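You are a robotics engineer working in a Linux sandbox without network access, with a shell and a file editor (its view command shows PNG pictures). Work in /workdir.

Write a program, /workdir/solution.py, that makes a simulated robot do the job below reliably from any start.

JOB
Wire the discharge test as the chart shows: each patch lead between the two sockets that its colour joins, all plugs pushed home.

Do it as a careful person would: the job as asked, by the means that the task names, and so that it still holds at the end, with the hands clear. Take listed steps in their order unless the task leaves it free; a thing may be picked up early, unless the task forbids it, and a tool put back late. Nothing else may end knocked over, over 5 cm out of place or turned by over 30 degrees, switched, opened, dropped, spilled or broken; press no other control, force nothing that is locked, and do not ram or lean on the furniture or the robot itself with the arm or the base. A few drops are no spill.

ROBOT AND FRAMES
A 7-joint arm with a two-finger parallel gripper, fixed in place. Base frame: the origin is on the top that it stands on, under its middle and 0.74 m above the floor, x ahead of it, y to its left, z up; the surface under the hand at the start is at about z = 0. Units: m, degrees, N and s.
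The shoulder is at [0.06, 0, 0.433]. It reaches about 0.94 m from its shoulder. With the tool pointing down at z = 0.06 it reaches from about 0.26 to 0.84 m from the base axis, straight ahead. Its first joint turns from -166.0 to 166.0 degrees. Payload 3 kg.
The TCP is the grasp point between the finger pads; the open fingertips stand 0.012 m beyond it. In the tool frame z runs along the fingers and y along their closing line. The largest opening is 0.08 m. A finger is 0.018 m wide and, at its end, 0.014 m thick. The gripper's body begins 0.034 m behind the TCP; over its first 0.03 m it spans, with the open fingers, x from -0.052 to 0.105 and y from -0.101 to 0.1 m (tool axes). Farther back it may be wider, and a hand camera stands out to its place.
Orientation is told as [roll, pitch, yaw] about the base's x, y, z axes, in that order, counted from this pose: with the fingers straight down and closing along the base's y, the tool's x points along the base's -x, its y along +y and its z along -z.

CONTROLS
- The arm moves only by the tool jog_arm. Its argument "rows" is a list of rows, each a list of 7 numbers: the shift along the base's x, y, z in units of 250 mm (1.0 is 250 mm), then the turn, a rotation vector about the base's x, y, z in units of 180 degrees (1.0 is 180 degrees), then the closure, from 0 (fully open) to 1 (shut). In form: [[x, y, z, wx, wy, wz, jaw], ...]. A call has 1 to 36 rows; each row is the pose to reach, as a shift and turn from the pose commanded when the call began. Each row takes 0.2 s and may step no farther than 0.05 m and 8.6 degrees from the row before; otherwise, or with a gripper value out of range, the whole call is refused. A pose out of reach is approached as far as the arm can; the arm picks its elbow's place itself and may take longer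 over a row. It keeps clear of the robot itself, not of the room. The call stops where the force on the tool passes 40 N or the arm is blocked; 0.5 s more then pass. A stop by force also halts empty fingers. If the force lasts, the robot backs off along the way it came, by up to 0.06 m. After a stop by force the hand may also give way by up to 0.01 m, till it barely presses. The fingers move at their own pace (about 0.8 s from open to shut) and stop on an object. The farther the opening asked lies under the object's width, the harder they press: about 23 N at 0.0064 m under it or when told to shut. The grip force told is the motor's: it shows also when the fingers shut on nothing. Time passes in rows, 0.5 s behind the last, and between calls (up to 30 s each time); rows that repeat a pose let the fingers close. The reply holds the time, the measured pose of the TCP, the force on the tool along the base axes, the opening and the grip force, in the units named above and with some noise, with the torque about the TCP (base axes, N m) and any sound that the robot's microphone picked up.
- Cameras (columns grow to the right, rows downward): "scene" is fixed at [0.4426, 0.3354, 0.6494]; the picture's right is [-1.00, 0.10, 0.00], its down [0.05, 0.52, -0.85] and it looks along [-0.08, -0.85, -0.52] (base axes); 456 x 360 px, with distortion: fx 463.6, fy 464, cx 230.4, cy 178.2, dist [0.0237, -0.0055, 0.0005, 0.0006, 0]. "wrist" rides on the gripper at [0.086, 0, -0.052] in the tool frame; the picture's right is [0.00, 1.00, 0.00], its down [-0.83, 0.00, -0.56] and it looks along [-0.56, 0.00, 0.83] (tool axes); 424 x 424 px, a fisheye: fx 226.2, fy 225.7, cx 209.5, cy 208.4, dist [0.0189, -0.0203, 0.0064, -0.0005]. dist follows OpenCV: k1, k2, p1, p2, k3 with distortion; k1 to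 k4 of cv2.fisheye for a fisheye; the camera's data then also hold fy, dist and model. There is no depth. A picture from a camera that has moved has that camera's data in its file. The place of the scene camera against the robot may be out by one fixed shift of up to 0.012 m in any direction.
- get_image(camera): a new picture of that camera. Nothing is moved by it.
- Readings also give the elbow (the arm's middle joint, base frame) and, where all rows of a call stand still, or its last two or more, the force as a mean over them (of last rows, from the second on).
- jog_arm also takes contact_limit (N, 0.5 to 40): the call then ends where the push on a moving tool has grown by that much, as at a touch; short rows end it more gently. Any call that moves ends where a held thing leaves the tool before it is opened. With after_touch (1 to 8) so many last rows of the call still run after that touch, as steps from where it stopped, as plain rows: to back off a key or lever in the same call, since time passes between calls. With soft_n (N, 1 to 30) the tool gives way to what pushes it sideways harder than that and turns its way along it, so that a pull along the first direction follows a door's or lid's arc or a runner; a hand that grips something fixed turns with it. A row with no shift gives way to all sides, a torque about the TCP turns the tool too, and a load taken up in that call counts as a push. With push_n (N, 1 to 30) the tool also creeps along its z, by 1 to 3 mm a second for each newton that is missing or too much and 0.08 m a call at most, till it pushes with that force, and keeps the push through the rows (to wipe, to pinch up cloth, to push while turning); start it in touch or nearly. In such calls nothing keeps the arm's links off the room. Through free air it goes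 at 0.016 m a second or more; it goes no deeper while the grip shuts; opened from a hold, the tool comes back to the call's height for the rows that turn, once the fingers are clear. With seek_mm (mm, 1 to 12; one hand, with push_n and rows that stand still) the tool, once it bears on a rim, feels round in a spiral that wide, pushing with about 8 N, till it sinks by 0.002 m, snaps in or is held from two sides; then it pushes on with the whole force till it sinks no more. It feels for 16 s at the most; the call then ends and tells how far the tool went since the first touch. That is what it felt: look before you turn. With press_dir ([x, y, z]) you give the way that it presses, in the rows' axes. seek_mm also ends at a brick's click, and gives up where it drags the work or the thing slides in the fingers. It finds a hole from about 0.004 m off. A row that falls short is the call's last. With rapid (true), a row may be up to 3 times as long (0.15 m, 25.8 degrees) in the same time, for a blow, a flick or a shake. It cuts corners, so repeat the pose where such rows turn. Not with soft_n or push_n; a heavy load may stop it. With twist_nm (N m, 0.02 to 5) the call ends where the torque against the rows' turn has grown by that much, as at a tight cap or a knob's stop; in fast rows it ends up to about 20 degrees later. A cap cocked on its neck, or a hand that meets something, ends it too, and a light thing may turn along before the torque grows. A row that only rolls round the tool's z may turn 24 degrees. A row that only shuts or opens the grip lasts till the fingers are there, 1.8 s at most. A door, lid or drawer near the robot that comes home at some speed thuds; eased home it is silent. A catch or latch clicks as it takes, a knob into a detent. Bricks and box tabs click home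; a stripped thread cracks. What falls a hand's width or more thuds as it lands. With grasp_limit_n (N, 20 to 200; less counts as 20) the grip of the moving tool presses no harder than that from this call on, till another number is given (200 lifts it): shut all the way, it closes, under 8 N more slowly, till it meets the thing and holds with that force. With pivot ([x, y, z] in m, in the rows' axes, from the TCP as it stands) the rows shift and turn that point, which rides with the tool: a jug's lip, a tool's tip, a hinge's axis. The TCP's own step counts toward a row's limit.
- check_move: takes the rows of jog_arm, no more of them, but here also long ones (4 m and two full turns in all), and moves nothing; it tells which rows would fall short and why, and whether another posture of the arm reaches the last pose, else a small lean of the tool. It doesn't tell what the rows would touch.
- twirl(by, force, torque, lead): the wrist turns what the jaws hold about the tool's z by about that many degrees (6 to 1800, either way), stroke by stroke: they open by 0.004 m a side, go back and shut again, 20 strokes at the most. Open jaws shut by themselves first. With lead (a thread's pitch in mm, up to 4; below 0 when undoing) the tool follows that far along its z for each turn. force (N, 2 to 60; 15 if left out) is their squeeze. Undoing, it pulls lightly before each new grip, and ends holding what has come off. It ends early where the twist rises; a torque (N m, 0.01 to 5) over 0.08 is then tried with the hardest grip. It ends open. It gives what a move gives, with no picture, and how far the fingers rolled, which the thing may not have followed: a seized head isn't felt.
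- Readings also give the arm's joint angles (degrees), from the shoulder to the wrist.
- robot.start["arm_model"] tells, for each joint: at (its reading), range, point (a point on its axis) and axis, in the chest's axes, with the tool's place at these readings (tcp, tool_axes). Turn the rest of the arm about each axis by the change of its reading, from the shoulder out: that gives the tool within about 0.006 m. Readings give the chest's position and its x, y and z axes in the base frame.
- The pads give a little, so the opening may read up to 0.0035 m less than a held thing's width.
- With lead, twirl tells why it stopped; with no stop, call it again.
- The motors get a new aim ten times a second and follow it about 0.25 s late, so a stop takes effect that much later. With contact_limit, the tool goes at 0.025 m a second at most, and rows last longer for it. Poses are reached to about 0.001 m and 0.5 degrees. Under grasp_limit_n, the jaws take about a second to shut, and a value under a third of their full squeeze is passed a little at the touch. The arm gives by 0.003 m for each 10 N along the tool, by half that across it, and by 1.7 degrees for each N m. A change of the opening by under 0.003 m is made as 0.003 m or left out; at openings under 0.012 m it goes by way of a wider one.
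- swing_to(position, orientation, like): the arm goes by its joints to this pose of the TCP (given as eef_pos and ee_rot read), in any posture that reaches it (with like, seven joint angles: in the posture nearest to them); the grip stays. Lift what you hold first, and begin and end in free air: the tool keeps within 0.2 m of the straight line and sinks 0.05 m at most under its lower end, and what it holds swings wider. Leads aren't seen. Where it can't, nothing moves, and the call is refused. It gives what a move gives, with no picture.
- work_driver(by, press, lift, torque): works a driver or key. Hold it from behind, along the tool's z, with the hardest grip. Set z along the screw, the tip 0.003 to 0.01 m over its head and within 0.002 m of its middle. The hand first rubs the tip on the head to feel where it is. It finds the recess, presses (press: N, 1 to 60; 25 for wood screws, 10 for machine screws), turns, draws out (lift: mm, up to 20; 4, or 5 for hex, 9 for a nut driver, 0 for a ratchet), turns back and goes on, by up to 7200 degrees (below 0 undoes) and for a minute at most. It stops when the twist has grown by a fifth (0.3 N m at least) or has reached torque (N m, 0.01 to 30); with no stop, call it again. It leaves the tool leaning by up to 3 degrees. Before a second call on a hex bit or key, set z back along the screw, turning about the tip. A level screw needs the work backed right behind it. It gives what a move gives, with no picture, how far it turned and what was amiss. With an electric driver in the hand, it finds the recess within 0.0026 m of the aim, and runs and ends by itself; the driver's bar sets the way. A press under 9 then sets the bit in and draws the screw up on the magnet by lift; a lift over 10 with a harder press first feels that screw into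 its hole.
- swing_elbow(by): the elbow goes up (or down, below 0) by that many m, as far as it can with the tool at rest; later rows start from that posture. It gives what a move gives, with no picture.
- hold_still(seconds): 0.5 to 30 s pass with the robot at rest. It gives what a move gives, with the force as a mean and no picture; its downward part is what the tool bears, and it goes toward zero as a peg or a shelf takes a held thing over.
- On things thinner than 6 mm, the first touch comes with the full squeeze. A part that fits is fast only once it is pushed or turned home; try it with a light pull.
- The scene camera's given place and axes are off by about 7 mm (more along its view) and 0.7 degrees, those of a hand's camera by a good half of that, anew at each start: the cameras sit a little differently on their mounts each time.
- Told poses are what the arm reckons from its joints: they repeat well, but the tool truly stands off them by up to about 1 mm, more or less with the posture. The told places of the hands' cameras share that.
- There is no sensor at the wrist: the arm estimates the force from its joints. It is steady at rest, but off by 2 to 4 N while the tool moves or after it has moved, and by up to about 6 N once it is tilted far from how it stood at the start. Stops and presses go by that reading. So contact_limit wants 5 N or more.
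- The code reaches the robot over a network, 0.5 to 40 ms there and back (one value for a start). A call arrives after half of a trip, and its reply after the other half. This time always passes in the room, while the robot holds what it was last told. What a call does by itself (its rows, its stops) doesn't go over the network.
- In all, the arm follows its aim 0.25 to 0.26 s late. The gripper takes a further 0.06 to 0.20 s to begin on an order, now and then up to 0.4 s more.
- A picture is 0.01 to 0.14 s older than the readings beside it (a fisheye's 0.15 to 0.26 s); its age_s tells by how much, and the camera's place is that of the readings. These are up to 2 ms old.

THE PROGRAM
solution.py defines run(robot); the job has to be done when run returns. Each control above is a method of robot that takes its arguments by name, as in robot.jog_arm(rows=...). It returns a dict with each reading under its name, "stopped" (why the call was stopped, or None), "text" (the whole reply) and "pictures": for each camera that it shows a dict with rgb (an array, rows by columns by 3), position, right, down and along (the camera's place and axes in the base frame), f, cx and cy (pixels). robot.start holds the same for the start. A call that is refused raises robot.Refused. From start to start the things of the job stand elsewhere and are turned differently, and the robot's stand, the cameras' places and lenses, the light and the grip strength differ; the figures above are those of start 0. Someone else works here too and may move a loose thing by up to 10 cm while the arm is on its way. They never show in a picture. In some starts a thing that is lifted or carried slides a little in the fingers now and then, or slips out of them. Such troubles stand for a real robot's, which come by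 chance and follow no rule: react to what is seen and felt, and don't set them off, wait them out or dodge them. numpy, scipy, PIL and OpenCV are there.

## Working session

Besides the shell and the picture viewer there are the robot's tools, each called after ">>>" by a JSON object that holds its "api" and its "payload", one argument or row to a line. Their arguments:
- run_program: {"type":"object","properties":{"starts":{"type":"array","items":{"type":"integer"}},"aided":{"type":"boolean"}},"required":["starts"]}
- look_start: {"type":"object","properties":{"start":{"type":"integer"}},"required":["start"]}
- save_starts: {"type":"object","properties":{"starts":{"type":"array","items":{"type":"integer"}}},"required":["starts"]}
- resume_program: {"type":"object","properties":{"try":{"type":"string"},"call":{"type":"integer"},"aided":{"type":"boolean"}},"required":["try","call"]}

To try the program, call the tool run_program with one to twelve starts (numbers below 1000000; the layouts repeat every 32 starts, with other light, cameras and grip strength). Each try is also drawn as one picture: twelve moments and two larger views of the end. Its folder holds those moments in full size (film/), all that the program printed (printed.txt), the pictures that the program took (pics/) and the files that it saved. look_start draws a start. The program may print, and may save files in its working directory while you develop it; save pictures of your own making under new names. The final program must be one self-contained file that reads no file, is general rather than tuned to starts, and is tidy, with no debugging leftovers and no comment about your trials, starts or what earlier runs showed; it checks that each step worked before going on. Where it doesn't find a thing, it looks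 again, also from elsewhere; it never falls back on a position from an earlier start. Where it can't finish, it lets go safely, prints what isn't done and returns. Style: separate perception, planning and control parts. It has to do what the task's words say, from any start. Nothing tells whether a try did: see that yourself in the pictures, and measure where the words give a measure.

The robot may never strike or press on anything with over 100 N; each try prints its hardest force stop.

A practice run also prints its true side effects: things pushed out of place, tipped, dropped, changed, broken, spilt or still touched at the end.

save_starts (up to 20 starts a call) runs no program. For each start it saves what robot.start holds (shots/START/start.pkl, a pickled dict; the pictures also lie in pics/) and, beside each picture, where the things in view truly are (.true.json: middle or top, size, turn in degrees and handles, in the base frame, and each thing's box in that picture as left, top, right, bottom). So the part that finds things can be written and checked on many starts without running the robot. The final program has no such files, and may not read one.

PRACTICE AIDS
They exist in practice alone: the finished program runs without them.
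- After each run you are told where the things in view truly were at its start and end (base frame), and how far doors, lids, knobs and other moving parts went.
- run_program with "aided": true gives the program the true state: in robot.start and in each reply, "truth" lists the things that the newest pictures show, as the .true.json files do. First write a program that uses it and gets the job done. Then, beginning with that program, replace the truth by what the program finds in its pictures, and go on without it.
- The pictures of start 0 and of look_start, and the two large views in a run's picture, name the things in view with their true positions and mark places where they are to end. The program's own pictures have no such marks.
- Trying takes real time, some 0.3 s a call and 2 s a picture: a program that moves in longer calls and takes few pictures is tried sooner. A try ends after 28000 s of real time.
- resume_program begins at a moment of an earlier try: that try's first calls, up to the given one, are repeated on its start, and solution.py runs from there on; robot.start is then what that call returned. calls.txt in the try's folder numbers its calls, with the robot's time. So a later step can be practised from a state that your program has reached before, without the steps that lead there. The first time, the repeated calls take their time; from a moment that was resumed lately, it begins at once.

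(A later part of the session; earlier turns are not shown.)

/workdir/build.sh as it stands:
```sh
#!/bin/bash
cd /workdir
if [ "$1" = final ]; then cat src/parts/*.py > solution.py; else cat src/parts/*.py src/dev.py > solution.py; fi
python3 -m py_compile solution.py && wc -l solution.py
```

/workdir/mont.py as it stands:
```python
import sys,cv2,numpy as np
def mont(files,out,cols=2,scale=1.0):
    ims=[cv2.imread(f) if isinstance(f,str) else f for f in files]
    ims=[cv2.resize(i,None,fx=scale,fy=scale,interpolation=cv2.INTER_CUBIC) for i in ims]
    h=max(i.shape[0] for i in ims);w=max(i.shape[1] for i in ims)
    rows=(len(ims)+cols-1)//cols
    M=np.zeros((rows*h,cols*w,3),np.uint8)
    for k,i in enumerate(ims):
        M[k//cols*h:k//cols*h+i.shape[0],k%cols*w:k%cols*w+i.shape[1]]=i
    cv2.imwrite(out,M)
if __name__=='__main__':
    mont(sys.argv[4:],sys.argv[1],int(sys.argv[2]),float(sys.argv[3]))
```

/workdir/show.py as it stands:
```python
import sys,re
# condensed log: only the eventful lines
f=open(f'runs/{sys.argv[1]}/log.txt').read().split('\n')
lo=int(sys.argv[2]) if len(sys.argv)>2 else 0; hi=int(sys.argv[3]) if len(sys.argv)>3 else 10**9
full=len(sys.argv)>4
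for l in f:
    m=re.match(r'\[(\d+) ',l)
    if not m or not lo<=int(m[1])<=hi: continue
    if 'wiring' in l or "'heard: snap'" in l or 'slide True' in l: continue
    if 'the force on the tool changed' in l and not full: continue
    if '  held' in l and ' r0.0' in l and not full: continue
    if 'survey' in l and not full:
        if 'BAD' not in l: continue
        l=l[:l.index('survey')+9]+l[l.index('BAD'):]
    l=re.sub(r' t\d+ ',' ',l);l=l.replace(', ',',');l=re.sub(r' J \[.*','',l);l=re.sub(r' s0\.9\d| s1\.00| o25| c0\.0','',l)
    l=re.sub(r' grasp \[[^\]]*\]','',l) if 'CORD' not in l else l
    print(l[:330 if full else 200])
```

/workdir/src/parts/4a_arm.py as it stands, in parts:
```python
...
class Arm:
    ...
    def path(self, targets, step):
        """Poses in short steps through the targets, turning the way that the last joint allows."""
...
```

>>> {"api": "run_program", "payload": {
  "starts": [64,71,76],
  "aided": true
}}

```text
start 64: the program ran to its end; ended at 771 s after 483 calls; force stops 0; side effects: none; picture: runs/034_start64/film.png
truly, at the start (base frame, m): red patch lead middle [0.294, -0.288, 0.003]; red banana plug middle [0.21, -0.348, 0.007], turned 107.0 degrees; red banana plug middle [0.191, -0.287, 0.007], turned 107.0 degrees; yellow patch lead middle [0.519, -0.354, 0.004]; yellow banana plug middle [0.462, -0.449, 0.007], turned 138.0 degrees; yellow banana plug middle [0.434, -0.391, 0.007], turned 136.0 degrees; blue patch lead middle [0.415, -0.335, 0.006]; blue banana plug middle [0.345, -0.402, 0.007], turned 112.0 degrees; blue banana plug middle [0.306, -0.346, 0.007], turned 109.0 degrees; black patch lead middle [0.396, -0.343, 0.002]; black banana plug middle [0.106, -0.27, 0.007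], turned 134.0 degrees; black banana plug middle [0.462, -0.635, 0.007], turned 134.0 degrees; wiring chart middle [0.041, -0.587, 0.133], turned 131.0 degrees
truly, at the end (base frame, m): red patch lead middle [0.406, -0.478, 0.024]; red banana plug middle [0.36, -0.57, 0.036], turned 135.0 degrees; red banana plug middle [0.314, -0.524, 0.036], turned 135.0 degrees; yellow patch lead middle [0.315, -0.389, 0.02]; yellow banana plug middle [0.272, -0.481, 0.036], turned 135.0 degrees; yellow banana plug middle [0.226, -0.435, 0.036], turned 135.0 degrees; blue patch lead middle [0.23, -0.304, 0.02]; blue banana plug middle [0.184, -0.393, 0.036], turned 135.0 degrees; blue banana plug middle [0.138, -0.347, 0.036], turned 135.0 degrees; black patch lead middle [0.377, -0.347, 0.01]; black banana plug middle [0.095, -0.304, 0.036], turned 135.0 degrees; black banana plug middle [0.403, -0.612, 0.036], turned 135.0 degrees; wiring chart middle [0.041, -0.587, 0.133], turned 131.0 degrees
All leads are wired as the chart shows.

start 71: the program ran to its end; ended at 840 s after 533 calls; force stops 0; side effects: none; picture: runs/034_start71/film.png
truly, at the start (base frame, m): red patch lead middle [0.39, -0.002, 0.003]; red banana plug middle [0.411, -0.103, 0.007], turned 173.0 degrees; red banana plug middle [0.347, -0.096, 0.007], turned 173.0 degrees; yellow patch lead middle [0.714, 0.036, 0.003]; yellow banana plug middle [0.761, -0.056, 0.007], turned -171.0 degrees; yellow banana plug middle [0.698, -0.066, 0.007], turned -171.0 degrees; blue patch lead middle [0.583, 0.025, 0.003]; blue banana plug middle [0.622, -0.07, 0.007], turned -175.0 degrees; blue banana plug middle [0.559, -0.075, 0.007], turned -175.0 degrees; black patch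 lead middle [0.569, 0.092, 0.002]; black banana plug middle [0.308, -0.053, 0.007], turned 178.0 degrees; black banana plug middle [0.818, -0.074, 0.007], turned 178.0 degrees; wiring chart middle [0.591, -0.404, 0.133], turned -179.0 degrees
truly, at the end (base frame, m): red patch lead middle [0.671, -0.051, 0.029]; red banana plug middle [0.707, -0.148, 0.036], turned -180.0 degrees; red banana plug middle [0.642, -0.148, 0.036], turned -180.0 degrees; yellow patch lead middle [0.548, -0.052, 0.019]; yellow banana plug middle [0.583, -0.148, 0.036], turned 180.0 degrees; yellow banana plug middle [0.517, -0.148, 0.036], turned -180.0 degrees; blue patch lead middle [0.423, -0.052, 0.02]; blue banana plug middle [0.457, -0.148, 0.036], turned -180.0 degrees; blue banana plug middle [0.392, -0.148, 0.036], turned -180.0 degrees; black patch lead middle [0.555, 0.034, 0.01]; black banana plug middle [0.333, -0.148, 0.036], turned 180.0 degrees; black banana plug middle [0.768, -0.148, 0.036], turned 180.0 degrees; wiring chart middle [0.591, -0.404, 0.133], turned -179.0 degrees
All leads are wired as the chart shows.

start 76: the program ran to its end; ended at 830 s after 535 calls; force stops 0; side effects: none; picture: runs/034_start76/film.png
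truly, at the start (base frame, m): red patch lead middle [0.247, 0.39, 0.003]; red banana plug middle [0.33, 0.328, 0.007], turned -145.0 degrees; red banana plug middle [0.277, 0.292, 0.007], turned -145.0 degrees; yellow patch lead middle [0.342, 0.59, 0.007]; yellow banana plug middle [0.435, 0.533, 0.007], turned -137.0 degrees; yellow banana plug middle [0.369, 0.493, 0.007], turned -142.0 degrees; blue patch lead middle [0.297, 0.493, 0.005]; blue banana plug middle [0.375, 0.42, 0.007], turned -147.0 degrees; blue banana plug middle [0.315, 0.397, 0.007], turned -149.0 degrees; black patch lead middle [0.315, 0.529, 0.003]; black banana plug middle [0.255, 0.236, 0.007], turned -133.0 degrees; black banana plug middle [0.602, 0.61, 0.007], turned -133.0 degrees
truly, at the end (base frame, m): red patch lead middle [0.442, 0.509, 0.019]; red banana plug middle [0.534, 0.467, 0.036], turned -135.0 degrees; red banana plug middle [0.488, 0.42, 0.036], turned -135.0 degrees; yellow patch lead middle [0.357, 0.425, 0.02]; yellow banana plug middle [0.446, 0.378, 0.036], turned -135.0 degrees; yellow banana plug middle [0.4, 0.332, 0.036], turned -135.0 degrees; blue patch lead middle [0.269, 0.335, 0.02]; blue banana plug middle [0.357, 0.29, 0.036], turned -135.0 degrees; blue banana plug middle [0.311, 0.244, 0.036], turned -135.0 degrees; black patch lead middle [0.331, 0.488, 0.011]; black banana plug middle [0.269, 0.201, 0.036], turned -135.0 degrees; black banana plug middle [0.577, 0.509, 0.036], turned -135.0 degrees; wiring chart middle [0.496, 0.104, 0.133], turned -138.0 degrees
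All leads are wired as the chart shows.
```

>>> {"api": "run_program", "payload": {
  "starts": [16,17,18,19,20,21,22,23,24,25]
}}

```text
start 16: the program ran to its end; ended at 831 s after 518 calls; force stops 0; side effects: none; picture: runs/035_start16/film.png
truly, at the start (base frame, m): red patch lead middle [0.292, -0.202, 0.005]; red banana plug middle [0.234, -0.286, 0.007], turned 126.0 degrees; red banana plug middle [0.193, -0.236, 0.007], turned 127.0 degrees; yellow patch lead middle [0.527, -0.506, 0.003]; yellow banana plug middle [0.433, -0.548, 0.007], turned 96.0 degrees; yellow banana plug middle [0.427, -0.484, 0.007], turned 96.0 degrees; blue patch lead middle [0.42, -0.387, 0.003]; blue banana plug middle [0.334, -0.443, 0.007], turned 105.0 degrees; blue banana plug middle [0.317, -0.381, 0.007], turned 105.0 degrees; black patch lead middle [0.427, -0.315, 0.002]; black banana plug middle [0.132, -0.27, 0.007], turned 139.0 degrees; black banana plug middle [0.523, -0.599, 0.007], turned 140.0 degrees
truly, at the end (base frame, m): red patch lead middle [0.403, -0.477, 0.021]; red banana plug middle [0.36, -0.57, 0.036], turned 135.0 degrees; red banana plug middle [0.314, -0.524, 0.036], turned 135.0 degrees; yellow patch lead middle [0.315, -0.389, 0.02]; yellow banana plug middle [0.272, -0.481, 0.036], turned 135.0 degrees; yellow banana plug middle [0.226, -0.435, 0.036], turned 135.0 degrees; blue patch lead middle [0.227, -0.301, 0.019]; blue banana plug middle [0.184, -0.393, 0.036], turned 135.0 degrees; blue banana plug middle [0.138, -0.347, 0.036], turned 135.0 degrees; black patch lead middle [0.379, -0.332, 0.01]; black banana plug middle [0.095, -0.304, 0.036], turned 135.0 degrees; black banana plug middle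 [0.403, -0.612, 0.036], turned 135.0 degrees; wiring chart middle [0.1, -0.627, 0.133], turned 132.0 degrees
All leads are wired as the chart shows.

start 17: the program ran to its end; ended at 852 s after 556 calls; force stops 0; side effects: none; picture: runs/035_start17/film.png
truly, at the start (base frame, m): red patch lead middle [0.603, 0.401, 0.006]; red banana plug middle [0.504, 0.425, 0.007], turned 57.0 degrees; red banana plug middle [0.537, 0.48, 0.007], turned 58.0 degrees; yellow patch lead middle [0.371, 0.29, 0.003]; yellow banana plug middle [0.268, 0.291, 0.007], turned 72.0 degrees; yellow banana plug middle [0.288, 0.352, 0.007], turned 72.0 degrees; blue patch lead middle [0.431, 0.347, 0.003]; blue banana plug middle [0.344, 0.401, 0.007], turned 41.0 degrees; blue banana plug middle [0.392, 0.442, 0.007], turned 41.0 degrees; black patch lead middle [0.485, 0.344, 0.002]; black banana plug middle [0.55, 0.635, 0.007], turned 46.0 degrees; black banana plug middle [0.196, 0.268, 0.007], turned 46.0 degrees; wiring chart middle [0.21, 0.668, 0.133], turned 47.0 degrees
truly, at the end (base frame, m): red patch lead middle [0.336, 0.339, 0.019]; red banana plug middle [0.244, 0.382, 0.036], turned 45.0 degrees; red banana plug middle [0.29, 0.428, 0.036], turned 45.0 degrees; yellow patch lead middle [0.424, 0.427, 0.02]; yellow banana plug middle [0.332, 0.471, 0.036], turned 45.0 degrees; yellow banana plug middle [0.378, 0.517, 0.036], turned 45.0 degrees; blue patch lead middle [0.512, 0.516, 0.02]; blue banana plug middle [0.42, 0.559, 0.036], turned 45.0 degrees; blue banana plug middle [0.466, 0.605, 0.036], turned 45.0 degrees; black patch lead middle [0.464, 0.352, 0.01]; black banana plug middle [0.509, 0.647, 0.036], turned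 45.0 degrees; black banana plug middle [0.201, 0.34, 0.036], turned 45.0 degrees; wiring chart middle [0.21, 0.668, 0.133], turned 47.0 degrees
All leads are wired as the chart shows.

start 18: the program ran to its end; ended at 1282 s after 813 calls; force stops 0; side effects: none; picture: runs/035_start18/film.png
truly, at the start (base frame, m): red patch lead middle [0.296, 0.436, 0.003]; red banana plug middle [0.351, 0.352, 0.007], turned -165.0 degrees; red banana plug middle [0.304, 0.334, 0.007], turned -161.0 degrees; yellow patch lead middle [0.403, 0.474, 0.003]; yellow banana plug middle [0.504, 0.453, 0.007], turned -120.0 degrees; yellow banana plug middle [0.472, 0.397, 0.007], turned -120.0 degrees; blue patch lead middle [0.373, 0.358, 0.003]; blue banana plug middle [0.451, 0.29, 0.007], turned -149.0 degrees; blue banana plug middle [0.396, 0.257, 0.007], turned -149.0 degrees; black patch lead middle [0.324, 0.494, 0.002]; black banana plug middle [0.228, 0.208, 0.007], turned -142.0 degrees; black banana plug middle [0.628, 0.525, 0.007], turned -142.0 degrees
truly, at the end (base frame, m): red patch lead middle [0.48, 0.406, 0.02]; red banana plug middle [0.57, 0.36, 0.036], turned -135.0 degrees; red banana plug middle [0.524, 0.314, 0.036], turned -135.0 degrees; yellow patch lead middle [0.392, 0.319, 0.02]; yellow banana plug middle [0.481, 0.272, 0.036], turned -135.0 degrees; yellow banana plug middle [0.435, 0.226, 0.036], turned -135.0 degrees; blue patch lead middle [0.308, 0.232, 0.019]; blue banana plug middle [0.393, 0.184, 0.036], turned -135.0 degrees; blue banana plug middle [0.347, 0.138, 0.036], turned -135.0 degrees; black patch lead middle [0.337, 0.342, 0.01]; black banana plug middle [0.304, 0.095, 0.036], turned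 -135.0 degrees; black banana plug middle [0.612, 0.403, 0.036], turned -135.0 degrees; wiring chart middle [0.631, 0.062, 0.133], turned -133.0 degrees
Setback: the plug isn't where it was seen
All leads are wired as the chart shows.

start 19: the program ran to its end; ended at 933 s after 566 calls; force stops 0; side effects: none; picture: runs/035_start19/film.png
truly, at the start (base frame, m): red patch lead middle [0.387, 0.036, 0.003]; red banana plug middle [0.384, -0.067, 0.007], turned 160.0 degrees; red banana plug middle [0.324, -0.045, 0.007], turned 160.0 degrees; yellow patch lead middle [0.551, 0.12, 0.005]; yellow banana plug middle [0.585, 0.021, 0.007], turned -178.0 degrees; yellow banana plug middle [0.522, 0.023, 0.007], turned -178.0 degrees; blue patch lead middle [0.502, 0.01, 0.003]; blue banana plug middle [0.528, -0.09, 0.007], turned 177.0 degrees; blue banana plug middle [0.464, -0.086, 0.007], turned 177.0 degrees; black patch lead middle [0.453, 0.06, 0.002]; black banana plug middle [0.199, -0.104, 0.007], turned 177.0 degrees; black banana plug middle [0.71, -0.098, 0.007], turned -179.0 degrees; wiring chart middle [0.511, -0.374, 0.133], turned -180.0 degrees
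truly, at the end (base frame, m): red patch lead middle [0.622, -0.053, 0.02]; red banana plug middle [0.657, -0.148, 0.036], turned -180.0 degrees; red banana plug middle [0.592, -0.148, 0.036], turned -180.0 degrees; yellow patch lead middle [0.503, -0.052, 0.02]; yellow banana plug middle [0.532, -0.148, 0.036], turned 180.0 degrees; yellow banana plug middle [0.467, -0.148, 0.036], turned -180.0 degrees; blue patch lead middle [0.375, -0.053, 0.019]; blue banana plug middle [0.407, -0.148, 0.036], turned -180.0 degrees; blue banana plug middle [0.342, -0.148, 0.036], turned -180.0 degrees; black patch lead middle [0.527, 0.027, 0.01]; black banana plug middle [0.282, -0.148, 0.036], turned 180.0 degrees; black banana plug middle [0.717, -0.148, 0.036], turned 180.0 degrees; wiring chart middle [0.511, -0.374, 0.133], turned -180.0 degrees
All leads are wired as the chart shows.

start 20: the program ran to its end; ended at 1127 s after 678 calls; force stops 0; side effects: none; picture: runs/035_start20/film.png
truly, at the start (base frame, m): red patch lead middle [0.196, 0.315, 0.003]; red banana plug middle [0.284, 0.262, 0.007], turned -139.0 degrees; red banana plug middle [0.236, 0.22, 0.007], turned -139.0 degrees; yellow patch lead middle [0.44, 0.594, 0.003]; yellow banana plug middle [0.494, 0.506, 0.007], turned -167.0 degrees; yellow banana plug middle [0.431, 0.491, 0.007], turned -167.0 degrees; blue patch lead middle [0.316, 0.458, 0.003]; blue banana plug middle [0.389, 0.386, 0.007], turned -152.0 degrees; blue banana plug middle [0.333, 0.357, 0.007], turned -152.0 degrees; black patch lead middle [0.214, 0.526, 0.002]; black banana plug middle [0.149, 0.235, 0.007], turned -134.0 degrees; black banana plug middle [0.503, 0.602, 0.007], turned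 -134.0 degrees; wiring chart middle [0.502, 0.111, 0.133], turned -132.0 degrees
truly, at the end (base frame, m): red patch lead middle [0.41, 0.477, 0.02]; red banana plug middle [0.499, 0.431, 0.036], turned -135.0 degrees; red banana plug middle [0.453, 0.385, 0.036], turned -135.0 degrees; yellow patch lead middle [0.326, 0.372, 0.027]; yellow banana plug middle [0.41, 0.343, 0.036], turned -135.0 degrees; yellow banana plug middle [0.364, 0.297, 0.036], turned -135.0 degrees; blue patch lead middle [0.239, 0.285, 0.025]; blue banana plug middle [0.322, 0.254, 0.036], turned -135.0 degrees; blue banana plug middle [0.276, 0.208, 0.036], turned -135.0 degrees; black patch lead middle [0.272, 0.454, 0.013]; black banana plug middle [0.23, 0.17, 0.036], turned -135.0 degrees; black banana plug middle [0.541, 0.474, 0.036], turned -135.0 degrees; wiring chart middle [0.502, 0.111, 0.133], turned -132.0 degrees
Setback: the arm didn't reach its aim
Setback: the arm didn't reach its aim
Setback: the arm didn't reach its aim
Setback: something was in the fingers' way
Setback: the arm didn't reach its aim
All leads are wired as the chart shows.

start 21: the program ran to its end; ended at 1129 s after 688 calls; force stops 0; side effects: none; picture: runs/035_start21/film.png
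truly, at the start (base frame, m): red patch lead middle [0.329, 0.013, 0.003]; red banana plug middle [0.377, -0.078, 0.007], turned -170.0 degrees; red banana plug middle [0.314, -0.089, 0.007], turned -170.0 degrees; yellow patch lead middle [0.542, 0.108, 0.006]; yellow banana plug middle [0.555, 0.005, 0.007], turned 171.0 degrees; yellow banana plug middle [0.493, 0.018, 0.007], turned 170.0 degrees; blue patch lead middle [0.599, 0.001, 0.003]; blue banana plug middle [0.649, -0.084, 0.007], turned -162.0 degrees; blue banana plug middle [0.588, -0.104, 0.007], turned -162.0 degrees; black patch lead middle [0.496, 0.078, 0.002]; black banana plug middle [0.254, -0.098, 0.007], turned -175.0 degrees; black banana plug middle [0.762, -0.056, 0.007], turned -175.0 degrees; wiring chart middle [0.449, -0.382, 0.133], turned -175.0 degrees
truly, at the end (base frame, m): red patch lead middle [0.623, -0.053, 0.02]; red banana plug middle [0.658, -0.148, 0.036], turned 180.0 degrees; red banana plug middle [0.592, -0.148, 0.036], turned 180.0 degrees; yellow patch lead middle [0.493, -0.053, 0.02]; yellow banana plug middle [0.532, -0.148, 0.036], turned 180.0 degrees; yellow banana plug middle [0.467, -0.148, 0.036], turned -180.0 degrees; blue patch lead middle [0.38, -0.053, 0.02]; blue banana plug middle [0.407, -0.148, 0.036], turned -180.0 degrees; blue banana plug middle [0.342, -0.148, 0.036], turned -180.0 degrees; black patch lead middle [0.523, 0.031, 0.016]; black banana plug middle [0.282, -0.148, 0.036], turned 0.0 degrees; black banana plug middle [0.717, -0.148, 0.036], turned 180.0 degrees; wiring chart middle [0.449, -0.382, 0.133], turned -175.0 degrees
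Setback: the arm didn't reach its aim
All leads are wired as the chart shows.

start 22: the program ran to its end; ended at 881 s after 555 calls; force stops 0; side effects: none; picture: runs/035_start22/film.png
truly, at the start (base frame, m): red patch lead middle [0.289, 0.347, 0.003]; red banana plug middle [0.368, 0.281, 0.007], turned -148.0 degrees; red banana plug middle [0.314, 0.247, 0.007], turned -148.0 degrees; yellow patch lead middle [0.481, 0.571, 0.005]; yellow banana plug middle [0.551, 0.495, 0.007], turned -156.0 degrees; yellow banana plug middle [0.492, 0.468, 0.007], turned -156.0 degrees; blue patch lead middle [0.401, 0.475, 0.006]; blue banana plug middle [0.479, 0.41, 0.007], turned -149.0 degrees; blue banana plug middle [0.425, 0.374, 0.007], turned -148.0 degrees; black patch lead middle [0.414, 0.476, 0.003]; black banana plug middle [0.295, 0.202, 0.007], turned -145.0 degrees; black banana plug middle [0.712, 0.495, 0.007], turned -145.0 degrees; wiring chart middle [0.633, 0.156, 0.133], turned -135.0 degrees
truly, at the end (base frame, m): red patch lead middle [0.477, 0.474, 0.02]; red banana plug middle [0.569, 0.431, 0.036], turned -135.0 degrees; red banana plug middle [0.524, 0.385, 0.036], turned -135.0 degrees; yellow patch lead middle [0.391, 0.386, 0.019]; yellow banana plug middle [0.481, 0.343, 0.036], turned -135.0 degrees; yellow banana plug middle [0.435, 0.297, 0.036], turned -135.0 degrees; blue patch lead middle [0.301, 0.298, 0.02]; blue banana plug middle [0.393, 0.254, 0.036], turned -135.0 degrees; blue banana plug middle [0.347, 0.208, 0.036], turned -135.0 degrees; black patch lead middle [0.339, 0.398, 0.011]; black banana plug middle [0.304, 0.166, 0.036], turned -135.0 degrees; black banana plug middle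 [0.612, 0.474, 0.036], turned -135.0 degrees; wiring chart middle [0.633, 0.156, 0.133], turned -135.0 degrees
All leads are wired as the chart shows.

start 23: the program ran to its end; ended at 1362 s after 857 calls; force stops 0; side effects: none; picture: runs/035_start23/film.png
truly, at the start (base frame, m): red patch lead middle [0.161, 0.426, 0.006]; red banana plug middle [0.26, 0.381, 0.007], turned -130.0 degrees; red banana plug middle [0.201, 0.333, 0.007], turned -136.0 degrees; yellow patch lead middle [0.255, 0.618, 0.004]; yellow banana plug middle [0.33, 0.547, 0.007], turned -151.0 degrees; yellow banana plug middle [0.273, 0.516, 0.007], turned -151.0 degrees; blue patch lead middle [0.24, 0.456, 0.005]; blue banana plug middle [0.341, 0.447, 0.007], turned -114.0 degrees; blue banana plug middle [0.318, 0.387, 0.007], turned -114.0 degrees; black patch lead middle [0.224, 0.44, 0.002]; black banana plug middle [0.2, 0.143, 0.007], turned -126.0 degrees; black banana plug middle [0.499, 0.555, 0.007], turned -126.0 degrees; wiring chart middle [0.487, 0.17, 0.133], turned -140.0 degrees
truly, at the end (base frame, m): red patch lead middle [0.428, 0.494, 0.029]; red banana plug middle [0.499, 0.502, 0.036], turned -135.0 degrees; red banana plug middle [0.453, 0.456, 0.036], turned 33.0 degrees; yellow patch lead middle [0.318, 0.457, 0.02]; yellow banana plug middle [0.41, 0.413, 0.036], turned -135.0 degrees; yellow banana plug middle [0.364, 0.367, 0.036], turned -135.0 degrees; blue patch lead middle [0.23, 0.369, 0.019]; blue banana plug middle [0.322, 0.325, 0.036], turned -135.0 degrees; blue banana plug middle [0.276, 0.279, 0.036], turned -135.0 degrees; black patch lead middle [0.283, 0.517, 0.011]; black banana plug middle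 [0.234, 0.237, 0.036], turned -135.0 degrees; black banana plug middle [0.541, 0.544, 0.036], turned -135.0 degrees; wiring chart middle [0.487, 0.17, 0.133], turned -140.0 degrees
Setback: the plug lies badly in the fingers
Setback: something was in the fingers' way
Setback: the plug didn't go in
All leads are wired as the chart shows.

start 24: the program ran to its end; ended at 1678 s after 1047 calls; force stops 1, the hardest at 40 N; side effects: none; picture: runs/035_start24/film.png
truly, at the start (base frame, m): red patch lead middle [0.323, 0.301, 0.004]; red banana plug middle [0.373, 0.211, 0.007], turned -169.0 degrees; red banana plug middle [0.31, 0.199, 0.007], turned -170.0 degrees; yellow patch lead middle [0.403, 0.445, 0.008]; yellow banana plug middle [0.502, 0.416, 0.007], turned -125.0 degrees; yellow banana plug middle [0.466, 0.364, 0.007], turned -123.0 degrees; blue patch lead middle [0.401, 0.388, 0.005]; blue banana plug middle [0.46, 0.303, 0.007], turned -162.0 degrees; blue banana plug middle [0.398, 0.285, 0.007], turned -163.0 degrees; black patch lead middle [0.412, 0.393, 0.003]; black banana plug middle [0.337, 0.104, 0.007], turned -137.0 degrees; black banana plug middle [0.704, 0.457, 0.007], turned -136.0 degrees; wiring chart middle [0.643, 0.035, 0.133], turned -132.0 degrees
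truly, at the end (base frame, m): red patch lead middle [0.546, 0.322, 0.025]; red banana plug middle [0.559, 0.279, 0.036], turned -142.0 degrees; red banana plug middle [0.605, 0.325, 0.036], turned -45.0 degrees; yellow patch lead middle [0.422, 0.278, 0.019]; yellow banana plug middle [0.516, 0.237, 0.036], turned -135.0 degrees; yellow banana plug middle [0.47, 0.191, 0.036], turned -135.0 degrees; blue patch lead middle [0.336, 0.192, 0.02]; blue banana plug middle [0.428, 0.148, 0.036], turned -135.0 degrees; blue banana plug middle [0.382, 0.102, 0.036], turned -135.0 degrees; black patch lead middle [0.407, 0.325, 0.011]; black banana plug middle [0.34, 0.06, 0.036], turned -135.0 degrees; black banana plug middle [0.647, 0.368, 0.036], turned -135.0 degrees; wiring chart middle [0.643, 0.035, 0.133], turned -132.0 degrees
Setback: the arm was stopped on its way
Setback: the plug isn't where it was seen
Setback: the jaws stand at 3.3 mm
Setback: something was in the fingers' way
Setback: something was in the fingers' way
Setback: something was in the fingers' way
Setback: the cord isn't where it was seen
Setback: something was in the fingers' way
Setback: the jaws stand at 18.9 mm
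Setback: the jaws stand at 3.3 mm
All leads are wired as the chart shows.

start 25: the program ran to its end; ended at 919 s after 585 calls; force stops 0; side effects: none; picture: runs/035_start25/film.png
truly, at the start (base frame, m): red patch lead middle [0.158, 0.351, 0.003]; red banana plug middle [0.261, 0.345, 0.007], turned -111.0 degrees; red banana plug middle [0.238, 0.286, 0.007], turned -111.0 degrees; yellow patch lead middle [0.439, 0.581, 0.003]; yellow banana plug middle [0.518, 0.517, 0.007], turned -147.0 degrees; yellow banana plug middle [0.465, 0.482, 0.007], turned -147.0 degrees; blue patch lead middle [0.259, 0.464, 0.003]; blue banana plug middle [0.347, 0.412, 0.007], turned -138.0 degrees; blue banana plug middle [0.3, 0.369, 0.007], turned -138.0 degrees; black patch lead middle [0.263, 0.522, 0.002]; black banana plug middle [0.179, 0.236, 0.007], turned -138.0 degrees; black banana plug middle [0.557, 0.579, 0.007], turned -138.0 degrees; wiring chart middle [0.635, 0.24, 0.133], turned -140.0 degrees
truly, at the end (base frame, m): red patch lead middle [0.442, 0.509, 0.021]; red banana plug middle [0.534, 0.466, 0.036], turned -135.0 degrees; red banana plug middle [0.488, 0.42, 0.036], turned -135.0 degrees; yellow patch lead middle [0.354, 0.421, 0.019]; yellow banana plug middle [0.446, 0.378, 0.036], turned -135.0 degrees; yellow banana plug middle [0.4, 0.332, 0.036], turned -135.0 degrees; blue patch lead middle [0.266, 0.333, 0.02]; blue banana plug middle [0.357, 0.29, 0.036], turned -135.0 degrees; blue banana plug middle [0.311, 0.244, 0.036], turned -135.0 degrees; black patch lead middle [0.307, 0.493, 0.01]; black banana plug middle [0.269, 0.201, 0.036], turned -135.0 degrees; black banana plug middle [0.577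, 0.509, 0.036], turned -135.0 degrees; wiring chart middle [0.635, 0.24, 0.133], turned -140.0 degrees
Setback: the arm was stopped on its way
All leads are wired as the chart shows.
```

View /workdir/runs/035_start20/film.png

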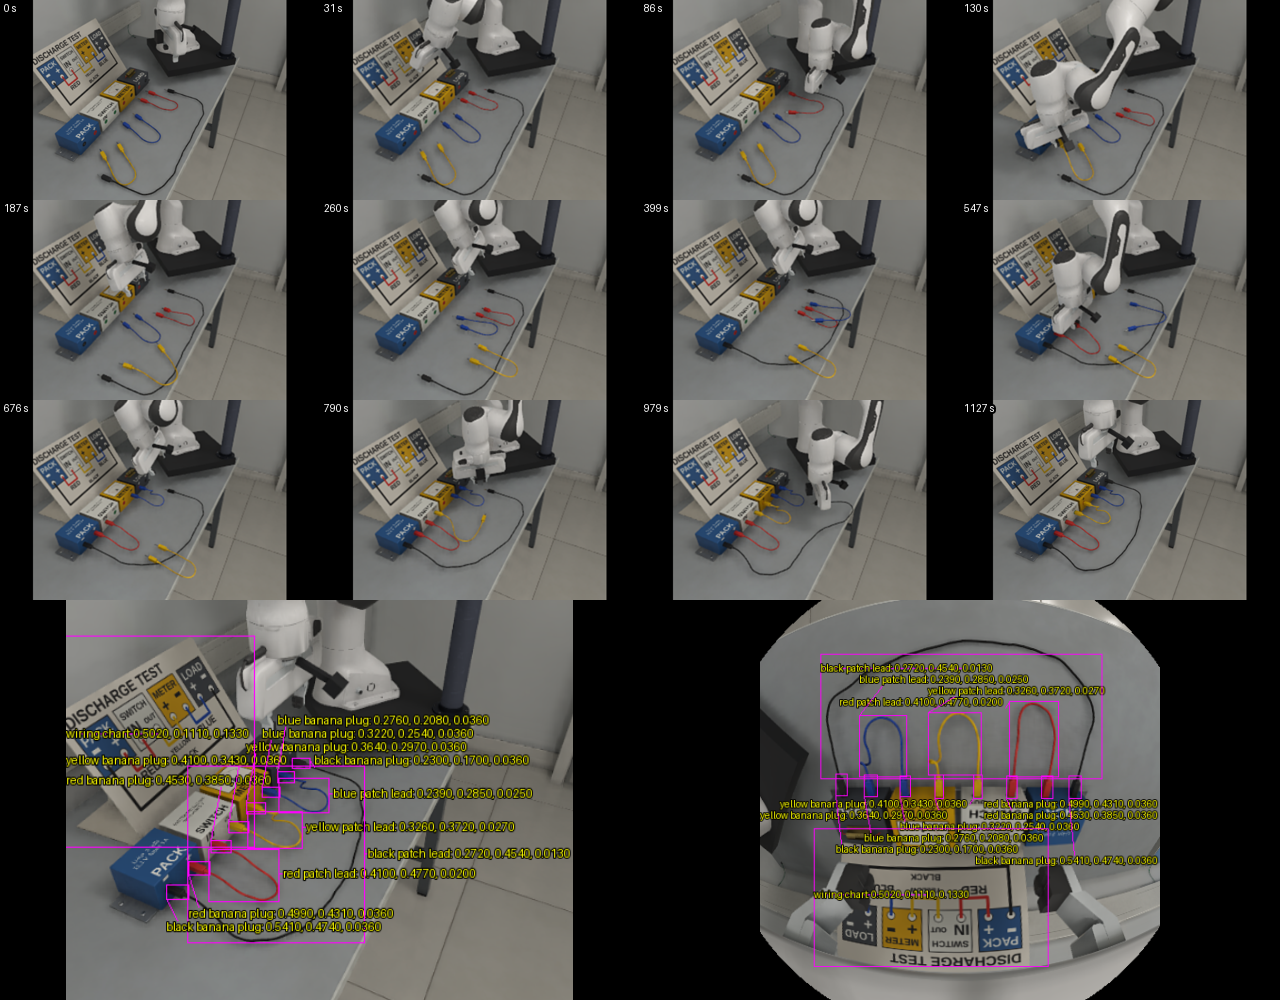

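```bash
cd /workdir && cp solution.py v/final_035.py && cp -r src/parts v/parts_bak_035 && ls runs/035_start20 && ls runs/035_start20/pics | tail -12 && tail -5 runs/035_start20/calls.txt; ./build.sh
```

```text
calls.txt
film
film.png
pics
printed.txt
solution.py
719_wrist.json
719_wrist.png
721_wrist.json
721_wrist.png
729_wrist.json
729_wrist.png
731_wrist.json
731_wrist.png
733_wrist.json
733_wrist.png
735_wrist.json
735_wrist.png
674 1118.9 s jog_arm
675 1118.9 s get_image
676 1120.7 s jog_arm
677 1120.7 s get_image
678 1126.9 s jog_arm
1923 solution.py
```

>>> {"api": "run_program", "payload": {
  "starts": [20,21,24,23,18],
  "aided": true
}}

```text
start 20: the program ran to its end; ended at 1067 s after 679 calls; force stops 0; side effects: none; picture: runs/036_start20/film.png
truly, at the start (base frame, m): red patch lead middle [0.196, 0.315, 0.003]; red banana plug middle [0.284, 0.262, 0.007], turned -139.0 degrees; red banana plug middle [0.236, 0.22, 0.007], turned -139.0 degrees; yellow patch lead middle [0.44, 0.594, 0.003]; yellow banana plug middle [0.494, 0.506, 0.007], turned -167.0 degrees; yellow banana plug middle [0.431, 0.491, 0.007], turned -167.0 degrees; blue patch lead middle [0.316, 0.458, 0.003]; blue banana plug middle [0.389, 0.386, 0.007], turned -152.0 degrees; blue banana plug middle [0.333, 0.357, 0.007], turned -152.0 degrees; black patch lead middle [0.214, 0.526, 0.002]; black banana plug middle [0.149, 0.235, 0.007], turned -134.0 degrees; black banana plug middle [0.503, 0.602, 0.007], turned -134.0 degrees; wiring chart middle [0.502, 0.111, 0.133], turned -132.0 degrees
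truly, at the end (base frame, m): red patch lead middle [0.411, 0.479, 0.02]; red banana plug middle [0.499, 0.431, 0.036], turned -135.0 degrees; red banana plug middle [0.453, 0.385, 0.036], turned -135.0 degrees; yellow patch lead middle [0.327, 0.372, 0.025]; yellow banana plug middle [0.41, 0.343, 0.036], turned -135.0 degrees; yellow banana plug middle [0.364, 0.297, 0.036], turned -135.0 degrees; blue patch lead middle [0.23, 0.298, 0.02]; blue banana plug middle [0.322, 0.254, 0.036], turned -135.0 degrees; blue banana plug middle [0.276, 0.208, 0.036], turned -135.0 degrees; black patch lead middle [0.277, 0.462, 0.012]; black banana plug middle [0.234, 0.166, 0.036], turned -135.0 degrees; black banana plug middle [0.541, 0.474, 0.036], turned -135.0 degrees; wiring chart middle [0.502, 0.111, 0.133], turned -132.0 degrees
All leads are wired as the chart shows. steps 21 setbacks 3 t 1067 cpu 96

start 21: the program ran to its end; ended at 1167 s after 717 calls; force stops 0; side effects: none; picture: runs/036_start21/film.png
truly, at the start (base frame, m): red patch lead middle [0.329, 0.013, 0.003]; red banana plug middle [0.377, -0.078, 0.007], turned -170.0 degrees; red banana plug middle [0.314, -0.089, 0.007], turned -170.0 degrees; yellow patch lead middle [0.542, 0.108, 0.006]; yellow banana plug middle [0.555, 0.005, 0.007], turned 171.0 degrees; yellow banana plug middle [0.493, 0.018, 0.007], turned 170.0 degrees; blue patch lead middle [0.599, 0.001, 0.003]; blue banana plug middle [0.649, -0.084, 0.007], turned -162.0 degrees; blue banana plug middle [0.588, -0.104, 0.007], turned -162.0 degrees; black patch lead middle [0.496, 0.078, 0.002]; black banana plug middle [0.254, -0.098, 0.007], turned -175.0 degrees; black banana plug middle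 [0.762, -0.056, 0.007], turned -175.0 degrees; wiring chart middle [0.449, -0.382, 0.133], turned -175.0 degrees
truly, at the end (base frame, m): red patch lead middle [0.608, -0.119, 0.022]; red banana plug middle [0.657, -0.148, 0.036], turned 0.0 degrees; red banana plug middle [0.592, -0.148, 0.036], turned 1.0 degrees; yellow patch lead middle [0.497, -0.052, 0.022]; yellow banana plug middle [0.532, -0.148, 0.036], turned -180.0 degrees; yellow banana plug middle [0.467, -0.148, 0.036], turned -180.0 degrees; blue patch lead middle [0.381, -0.053, 0.02]; blue banana plug middle [0.407, -0.148, 0.036], turned 180.0 degrees; blue banana plug middle [0.342, -0.148, 0.036], turned -180.0 degrees; black patch lead middle [0.526, 0.028, 0.01]; black banana plug middle [0.283, -0.148, 0.036], turned 180.0 degrees; black banana plug middle [0.717, -0.148, 0.036], turned 180.0 degrees; wiring chart middle [0.449, -0.382, 0.133], turned -175.0 degrees
All leads are wired as the chart shows. steps 26 setbacks 0 t 1167 cpu 92

start 24: the program ran to its end; ended at 815 s after 521 calls; force stops 0; side effects: none; picture: runs/036_start24/film.png
truly, at the start (base frame, m): red patch lead middle [0.323, 0.301, 0.004]; red banana plug middle [0.373, 0.211, 0.007], turned -169.0 degrees; red banana plug middle [0.31, 0.199, 0.007], turned -170.0 degrees; yellow patch lead middle [0.403, 0.445, 0.008]; yellow banana plug middle [0.502, 0.416, 0.007], turned -125.0 degrees; yellow banana plug middle [0.466, 0.364, 0.007], turned -123.0 degrees; blue patch lead middle [0.401, 0.388, 0.005]; blue banana plug middle [0.46, 0.303, 0.007], turned -162.0 degrees; blue banana plug middle [0.398, 0.285, 0.007], turned -163.0 degrees; black patch lead middle [0.412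, 0.393, 0.003]; black banana plug middle [0.337, 0.104, 0.007], turned -137.0 degrees; black banana plug middle [0.704, 0.457, 0.007], turned -136.0 degrees; wiring chart middle [0.643, 0.035, 0.133], turned -132.0 degrees
truly, at the end (base frame, m): red patch lead middle [0.548, 0.371, 0.023]; red banana plug middle [0.605, 0.325, 0.036], turned -84.0 degrees; red banana plug middle [0.559, 0.279, 0.036], turned -135.0 degrees; yellow patch lead middle [0.425, 0.28, 0.02]; yellow banana plug middle [0.516, 0.237, 0.036], turned -135.0 degrees; yellow banana plug middle [0.47, 0.191, 0.036], turned -135.0 degrees; blue patch lead middle [0.336, 0.192, 0.02]; blue banana plug middle [0.428, 0.148, 0.036], turned -135.0 degrees; blue banana plug middle [0.382, 0.102, 0.036], turned -135.0 degrees; black patch lead middle [0.429, 0.327, 0.014]; black banana plug middle [0.34, 0.06, 0.036], turned -135.0 degrees; black banana plug middle [0.647, 0.368, 0.036], turned -135.0 degrees; wiring chart middle [0.643, 0.035, 0.133], turned -132.0 degrees
All leads are wired as the chart shows. steps 19 setbacks 0 t 815 cpu 68

start 23: the program ran to its end; ended at 1000 s after 660 calls; force stops 0; side effects: none; picture: runs/036_start23/film.png
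truly, at the start (base frame, m): red patch lead middle [0.161, 0.426, 0.006]; red banana plug middle [0.26, 0.381, 0.007], turned -130.0 degrees; red banana plug middle [0.201, 0.333, 0.007], turned -136.0 degrees; yellow patch lead middle [0.255, 0.618, 0.004]; yellow banana plug middle [0.33, 0.547, 0.007], turned -151.0 degrees; yellow banana plug middle [0.273, 0.516, 0.007], turned -151.0 degrees; blue patch lead middle [0.24, 0.456, 0.005]; blue banana plug middle [0.341, 0.447, 0.007], turned -114.0 degrees; blue banana plug middle [0.318, 0.387, 0.007], turned -114.0 degrees; black patch lead middle [0.224, 0.44, 0.002]; black banana plug middle [0.2, 0.143, 0.007], turned -126.0 degrees; black banana plug middle [0.499, 0.555, 0.007], turned -126.0 degrees; wiring chart middle [0.487, 0.17, 0.133], turned -140.0 degrees
truly, at the end (base frame, m): red patch lead middle [0.409, 0.548, 0.02]; red banana plug middle [0.499, 0.502, 0.036], turned -135.0 degrees; red banana plug middle [0.453, 0.456, 0.036], turned -135.0 degrees; yellow patch lead middle [0.318, 0.457, 0.02]; yellow banana plug middle [0.41, 0.413, 0.036], turned -135.0 degrees; yellow banana plug middle [0.364, 0.367, 0.036], turned -135.0 degrees; blue patch lead middle [0.23, 0.369, 0.019]; blue banana plug middle [0.322, 0.325, 0.036], turned -135.0 degrees; blue banana plug middle [0.276, 0.279, 0.036], turned -135.0 degrees; black patch lead middle [0.274, 0.513, 0.012]; black banana plug middle [0.234, 0.237, 0.036], turned -135.0 degrees; black banana plug middle [0.541, 0.544, 0.036], turned -135.0 degrees; wiring chart middle [0.487, 0.17, 0.133], turned -140.0 degrees
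All leads are wired as the chart shows. steps 16 setbacks 0 t 1000 cpu 134

start 18: the program ran to its end; ended at 989 s after 616 calls; force stops 0; side effects: none; picture: runs/036_start18/film.png
truly, at the start (base frame, m): red patch lead middle [0.296, 0.436, 0.003]; red banana plug middle [0.351, 0.352, 0.007], turned -165.0 degrees; red banana plug middle [0.304, 0.334, 0.007], turned -161.0 degrees; yellow patch lead middle [0.403, 0.474, 0.003]; yellow banana plug middle [0.504, 0.453, 0.007], turned -120.0 degrees; yellow banana plug middle [0.472, 0.397, 0.007], turned -120.0 degrees; blue patch lead middle [0.373, 0.358, 0.003]; blue banana plug middle [0.451, 0.29, 0.007], turned -149.0 degrees; blue banana plug middle [0.396, 0.257, 0.007], turned -149.0 degrees; black patch lead middle [0.324, 0.494, 0.002]; black banana plug middle [0.228, 0.208, 0.007], turned -142.0 degrees; black banana plug middle [0.628, 0.525, 0.007], turned -142.0 degrees
truly, at the end (base frame, m): red patch lead middle [0.477, 0.404, 0.021]; red banana plug middle [0.569, 0.36, 0.036], turned -135.0 degrees; red banana plug middle [0.523, 0.315, 0.036], turned -135.0 degrees; yellow patch lead middle [0.392, 0.318, 0.02]; yellow banana plug middle [0.481, 0.272, 0.036], turned -135.0 degrees; yellow banana plug middle [0.435, 0.226, 0.036], turned -135.0 degrees; blue patch lead middle [0.304, 0.23, 0.02]; blue banana plug middle [0.393, 0.184, 0.036], turned -135.0 degrees; blue banana plug middle [0.347, 0.138, 0.036], turned -135.0 degrees; black patch lead middle [0.35, 0.391, 0.011]; black banana plug middle [0.304, 0.095, 0.036], turned -135.0 degrees; black banana plug middle [0.612, 0.403, 0.036], turned -135.0 degrees; wiring chart middle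 [0.631, 0.062, 0.133], turned -133.0 degrees
All leads are wired as the chart shows. steps 24 setbacks 0 t 989 cpu 89
```

```bash
cd /workdir && python3 show.py 036_start20 | cut -c1-230 | grep -v -e 'press True'; python3 - <<'E'
exec(open('lib.py').read())
for f in sorted(glob.glob('runs/035_start20/pics/*.json'),key=lambda f:int(os.path.basename(f).split('_')[0]))[-1:]: print(f,json.load(open(f)))
E
```

```text
[39 p13] rolls [0,0,0,0,0,0,0,-18]
[45 p16] survey 3 BAD bla[-131,281,3]h3s0.86 true bla[-137,281,7]h1
[45 p16] STEP red[-47,-113,8]h-4 y-4 c0.4 -> [-132,-62] y0 cost 8.6
[64 p20] survey 3 BAD yel[-68,211,4]h-31s0.97 true yel[-73,212,7]h-32 yel[-102,157,5]h-32s0.97 true yel[-107,157,7]h-32 bla[-131,282,2]h4s0.86 true bla[-137,281,7]h1
[64 p20] STEP red[-55,-173,7]h-8 grasp [-177,-177] y3 o16 c1.1 -> [-216,-32] y3 CORD cost 6.1
[69 p21]   table [-176.8 -177.3   12.2] [-2. -1.  0.]
[83 p24] survey 3 BAD red[-105,-42,7]h-11s0.99 true red[-109,-39,7]h-28 red[-107,-79,10]h-30r-9s0.99 true red[-98,-75,4]h-120r-11 bla[-122,-229,5]h0s0.96 true bla[-127,-229,7]h1 bla[-131,280,4]h3s0.89
[83 p24] STEP yel[-69,211,6]h-31 y-31 -> [-162,219] y0 cost 4.1
[102 p28] survey 3 BAD red[-105,-42,8]h-11s0.99 true red[-109,-39,7]h-28 red[-107,-79,11]h-30r-9s0.99 true red[-98,-75,4]h-120r-11 yel[-113,158,5]h3s0.97 true yel[-118,159,7]h3 yel[-157,220,4]h4s0.95 
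[102 p28] STEP yel[-113,158,5]h3 y3 -> [-242,94] y0 cost 2.8
[121 p32] survey 3 BAD red[-108,-79,10]h-30r-9s0.99 true red[-98,-75,4]h-120r-11 red[-106,-43,7]h-11s0.99 true red[-109,-39,7]h-28 yel[-169,212,3]h5s0.94 true yel[-173,212,7]h4 bla[-131,281,3]h0s0.91 
[121 p32] STEP yel[-169,212,3]h5 y5 -> [-242,156] y0 cost 1.2
[140 p36] survey 3 BAD red[-106,-43,7]h-11s0.99 true red[-109,-39,7]h-28 red[-108,-79,10]h-30r-9s0.99 true red[-98,-75,4]h-120r-11 bla[-132,281,3]h2s0.90 true bla[-137,281,7]h1
[140 p36] STEP blu[-60,50,6]h-17 y-17 -> [-132,31] y0 cost 4.2
[159 p40] survey 3 BAD red[-108,-79,9]h-30r-9s0.99 true red[-98,-75,4]h-120r-11 red[-107,-42,6]h-11s0.99 true red[-109,-39,7]h-27 bla[-133,281,3]h2s0.90 true bla[-137,281,7]h1
[159 p40] STEP blu[-86,-9,6]h4 y4 o19 c0.2 -> [-162,-125] y0 cost 3.7
[178 p44] survey 3 BAD bla[-132,282,3]h3s0.92 true bla[-137,281,7]h1
[178 p44] STEP blu[-120,23,6]h26 y26 -> [-242,-62] y0 cost 2.7
[197 p48] survey 3 BAD bla[-131,281,3]h2s0.91 true bla[-137,281,7]h1
[197 p48] STEP bla[-131,281,3]h2 y2 -> socket 0 cost 1.0
[206 p50]   held [ 1.   0.8 -8.7] r0.9 h-0.8 guess [ 1.5  0.  -8. ] true [-2.5  0.1 -8.8] 0 0
[219 p50]   press False [-20.2 217.   45. ] [-6.  3.  0.] 0.012 42 [(-42,4),(-23,5),(-22,7),(-21,9),(-21,11),(-20,14),(-20,1)]
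[247 p53] STEP red[-107,-56,7]h-14 y-14 -> [-107,62] y0 cost 4.8
[266 p57] STEP red[-108,-92,7]h-35 y-35 -> [-107,0] y0 cost 4.2
[285 p61] STEP red[-111,52,6]h22 y22 -> socket 1 cost 2.7
[294 p63]   held [ 1.2  0.9 -7.8] r-0.3 h-0.3 guess [ 1.7  0.  -8.2] true [-1.   0.2 -7.7] 0 0
[315 p66] STEP red[-93,21,7]h-55 y-45 o28 c0.1 -> socket 2 cost 1.1
[324 p68]   held [ 1.2  1.3 -7.3] r-0.8 h-0.8 guess [ 1.4  0.  -8.4] true [ 0.1  0.6 -8.6] 0 -1
[345 p71] STEP blu[-220,-18,6]h40 s0.89 y40 c0.2 -> [-107,-62] y0 cost 3.2
[364 p75] STEP blu[-158,-128,6]h-19 y-19 -> socket 6 cost 2.0
[373 p77]   held [ 2.7  0.7 -8.9] r0.3 h-2.1 guess [ 2.7  0.  -9.5] true [-0.1 -0.  -9.6] 0 -1
[396 p80] STEP blu[-97,-68,6]h41 y41 c0.2 -> socket 5 cost 1.2
[405 p82]   held [ 2.6  0.9 -9.9] r-0.4 h-0.5 guess [ 3.1  0.  -9.3] true [-2.5  0.1 -9.2] 0 -1
[418 p82]   press False [-20.8 -93.3  45.2] [-2. -3. -1.] 0.012 42 [(-44,-1),(-23,2),(-22,5),(-21,7),(-20,12),(-20,13),(-21,-1)]
[445 p85] STEP yel[-238,91,5]h-5 s0.87 y-5 -> [-192,-31] y0 cost 4.0
[464 p89] survey 3 BAD yel[-221,137,2]h50s0.82 true yel[-224,135,7]h50 bla[-122,-227,9]h0s0.97 true bla[-127,-229,7]h1
[464 p89] STEP yel[-221,137,2]h50 s0.82 y50 c0.2 -> socket 3 cost 2.7
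[473 p91]   held [  2.    0.7 -10.3] r0.2 h-0.7 guess [ 2.8  0.  -9.3] true [ -3.3  -0.3 -10.1] 0 0
[485 p91]   press False [-21.5  31.9  46.1] [ 0. -0.  1.] 0.012 42 [(-44,1),(-42,2),(-22,3),(-21,5),(-21,5),(-20,10),(-22,-5)]
[512 p94] STEP yel[-173,-47,8]h-78 y-78 c0.2 -> socket 4 cost 1.2
[525 p96]   held [ 3.1  0.9 -8. ] r-0.7 h-1.1 guess [ 2.8  0.  -9.3] true [ 1.   0.5 -9.4] 0 0
[531 p96]   slide False [3.4 0.4 1.1] [-17.  -3.   3.] roll-0 pitch-1
[535 p97]   held [ 2.9  0.9 -8.2] r-0.8 h-1.0 guess [ 2.8  0.  -9.3] true [ 0.3  0.2 -9.5] 0 0
[540 p97]    ! ['stopped in row 2: it sank and bears again,or is held from two sides; '] [-24,-34,46] [-5.  1.  1.] 0.012
[540 p97]   feel True [14.7 -0.4  1.8] [-5.  1.  1.] roll-0 pitch-1
[555 p100] STEP bla[-122,-229,7]h0 grasp [-258,-222] y147 o16 c1.3 -> [-258,-22] y147 CORD cost 3.6
[561 p101]   table [-257.7 -221.5   12.2] [-1. -3.  2.]
[574 p102]    SWING [125.  20. -76. 131.  43.  68.  68.]
[590 p110] survey 9 BAD bla[-199,-125,5]h2r-3s0.88 true bla[-204,-126,9]h2
[590 p110] STEP bla[-199,-125,5]h2r-3 s0.88 y2 -> socket 7 cost 1.0
[599 p112]   held [  1.3   0.8 -10. ] r3.6 h-1.6 guess [ 1.5  0.  -9.8] true [-1.7  0.5 -9.8] 1 -1
[611 p112]   press False [ -21.6 -215.    46.3] [-9.  2. -1.] 0.012 42 [(-41,3),(-43,1),(-42,1),(-22,12),(-22,20),(-22,23),(-22,5)]
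[613 p112]    ! ["ed as far as the arm can: row 2 (row 2: the arm would meet the robot's body; short by 0.006 m and 1.0 degrees)"] [-50,-215,44] [-1. -0.  0.] 0.022
[614 p112]    ! ["ed as far as the arm can: row 1 (row 1: the arm would meet the robot's body; short by 0.005 m and 1.0 degrees)"] [-50,-215,44] [-1. -0.  0.] 0.022
[614 p112] PRINT Setback: the arm didn't reach its aim
[623 p116] gaps {0: -0.6,1: -0.6,2: -0.6,3: -0.3,4: -0.7,5: -1.1,6: -2.1,7: 4.3}
[626 p116] PRINT Setback: something was in the fingers' way
[635 p120] gaps {0: -0.5,1: -1.0,2: -1.1,3: -1.2,4: -1.5,5: -1.6,6: -1.6,7: 4.1}
[638 p120] PRINT Setback: something was in the fingers' way
[647 p124] gaps {0: -0.6,1: -1.1,2: -0.9,3: -1.2,4: -1.6,5: -1.8,6: -1.9,7: 4.1}
[677 p128] gaps {0: -1.3,1: -1.2,2: -1.2,3: -1.3,4: -1.7,5: -1.8,6: -2.5,7: -2.8}
[678 p128] PRINT All leads are wired as the chart shows.
[678 p128] truth red[-18,157,36]h0 red[-18,92,36]h0 yel[-19,32,36]h0 yel[-19,-33,36]h0 blu[-18,-93,36]h0 blu[-18,-158,36]h0 bla[-18,-218,36]h0 bla[-19,217,36]h0
runs/035_start20/pics/735_wrist.json {'position': [0.4906, 0.4587, 0.2084], 'right': [0.7065, 0.7077, 0.0021], 'down': [0.6861, -0.6857, 0.2432], 'along': [0.1735, -0.1704, -0.97], 'f': 226.2, 'cx': 209.5, 'cy': 208.4, 'fy': 225.7, 'dist': [0.0189, -0.0203, 0.0064, -0.0005], 'model': 'fisheye', 'age_s': 0.225}
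```

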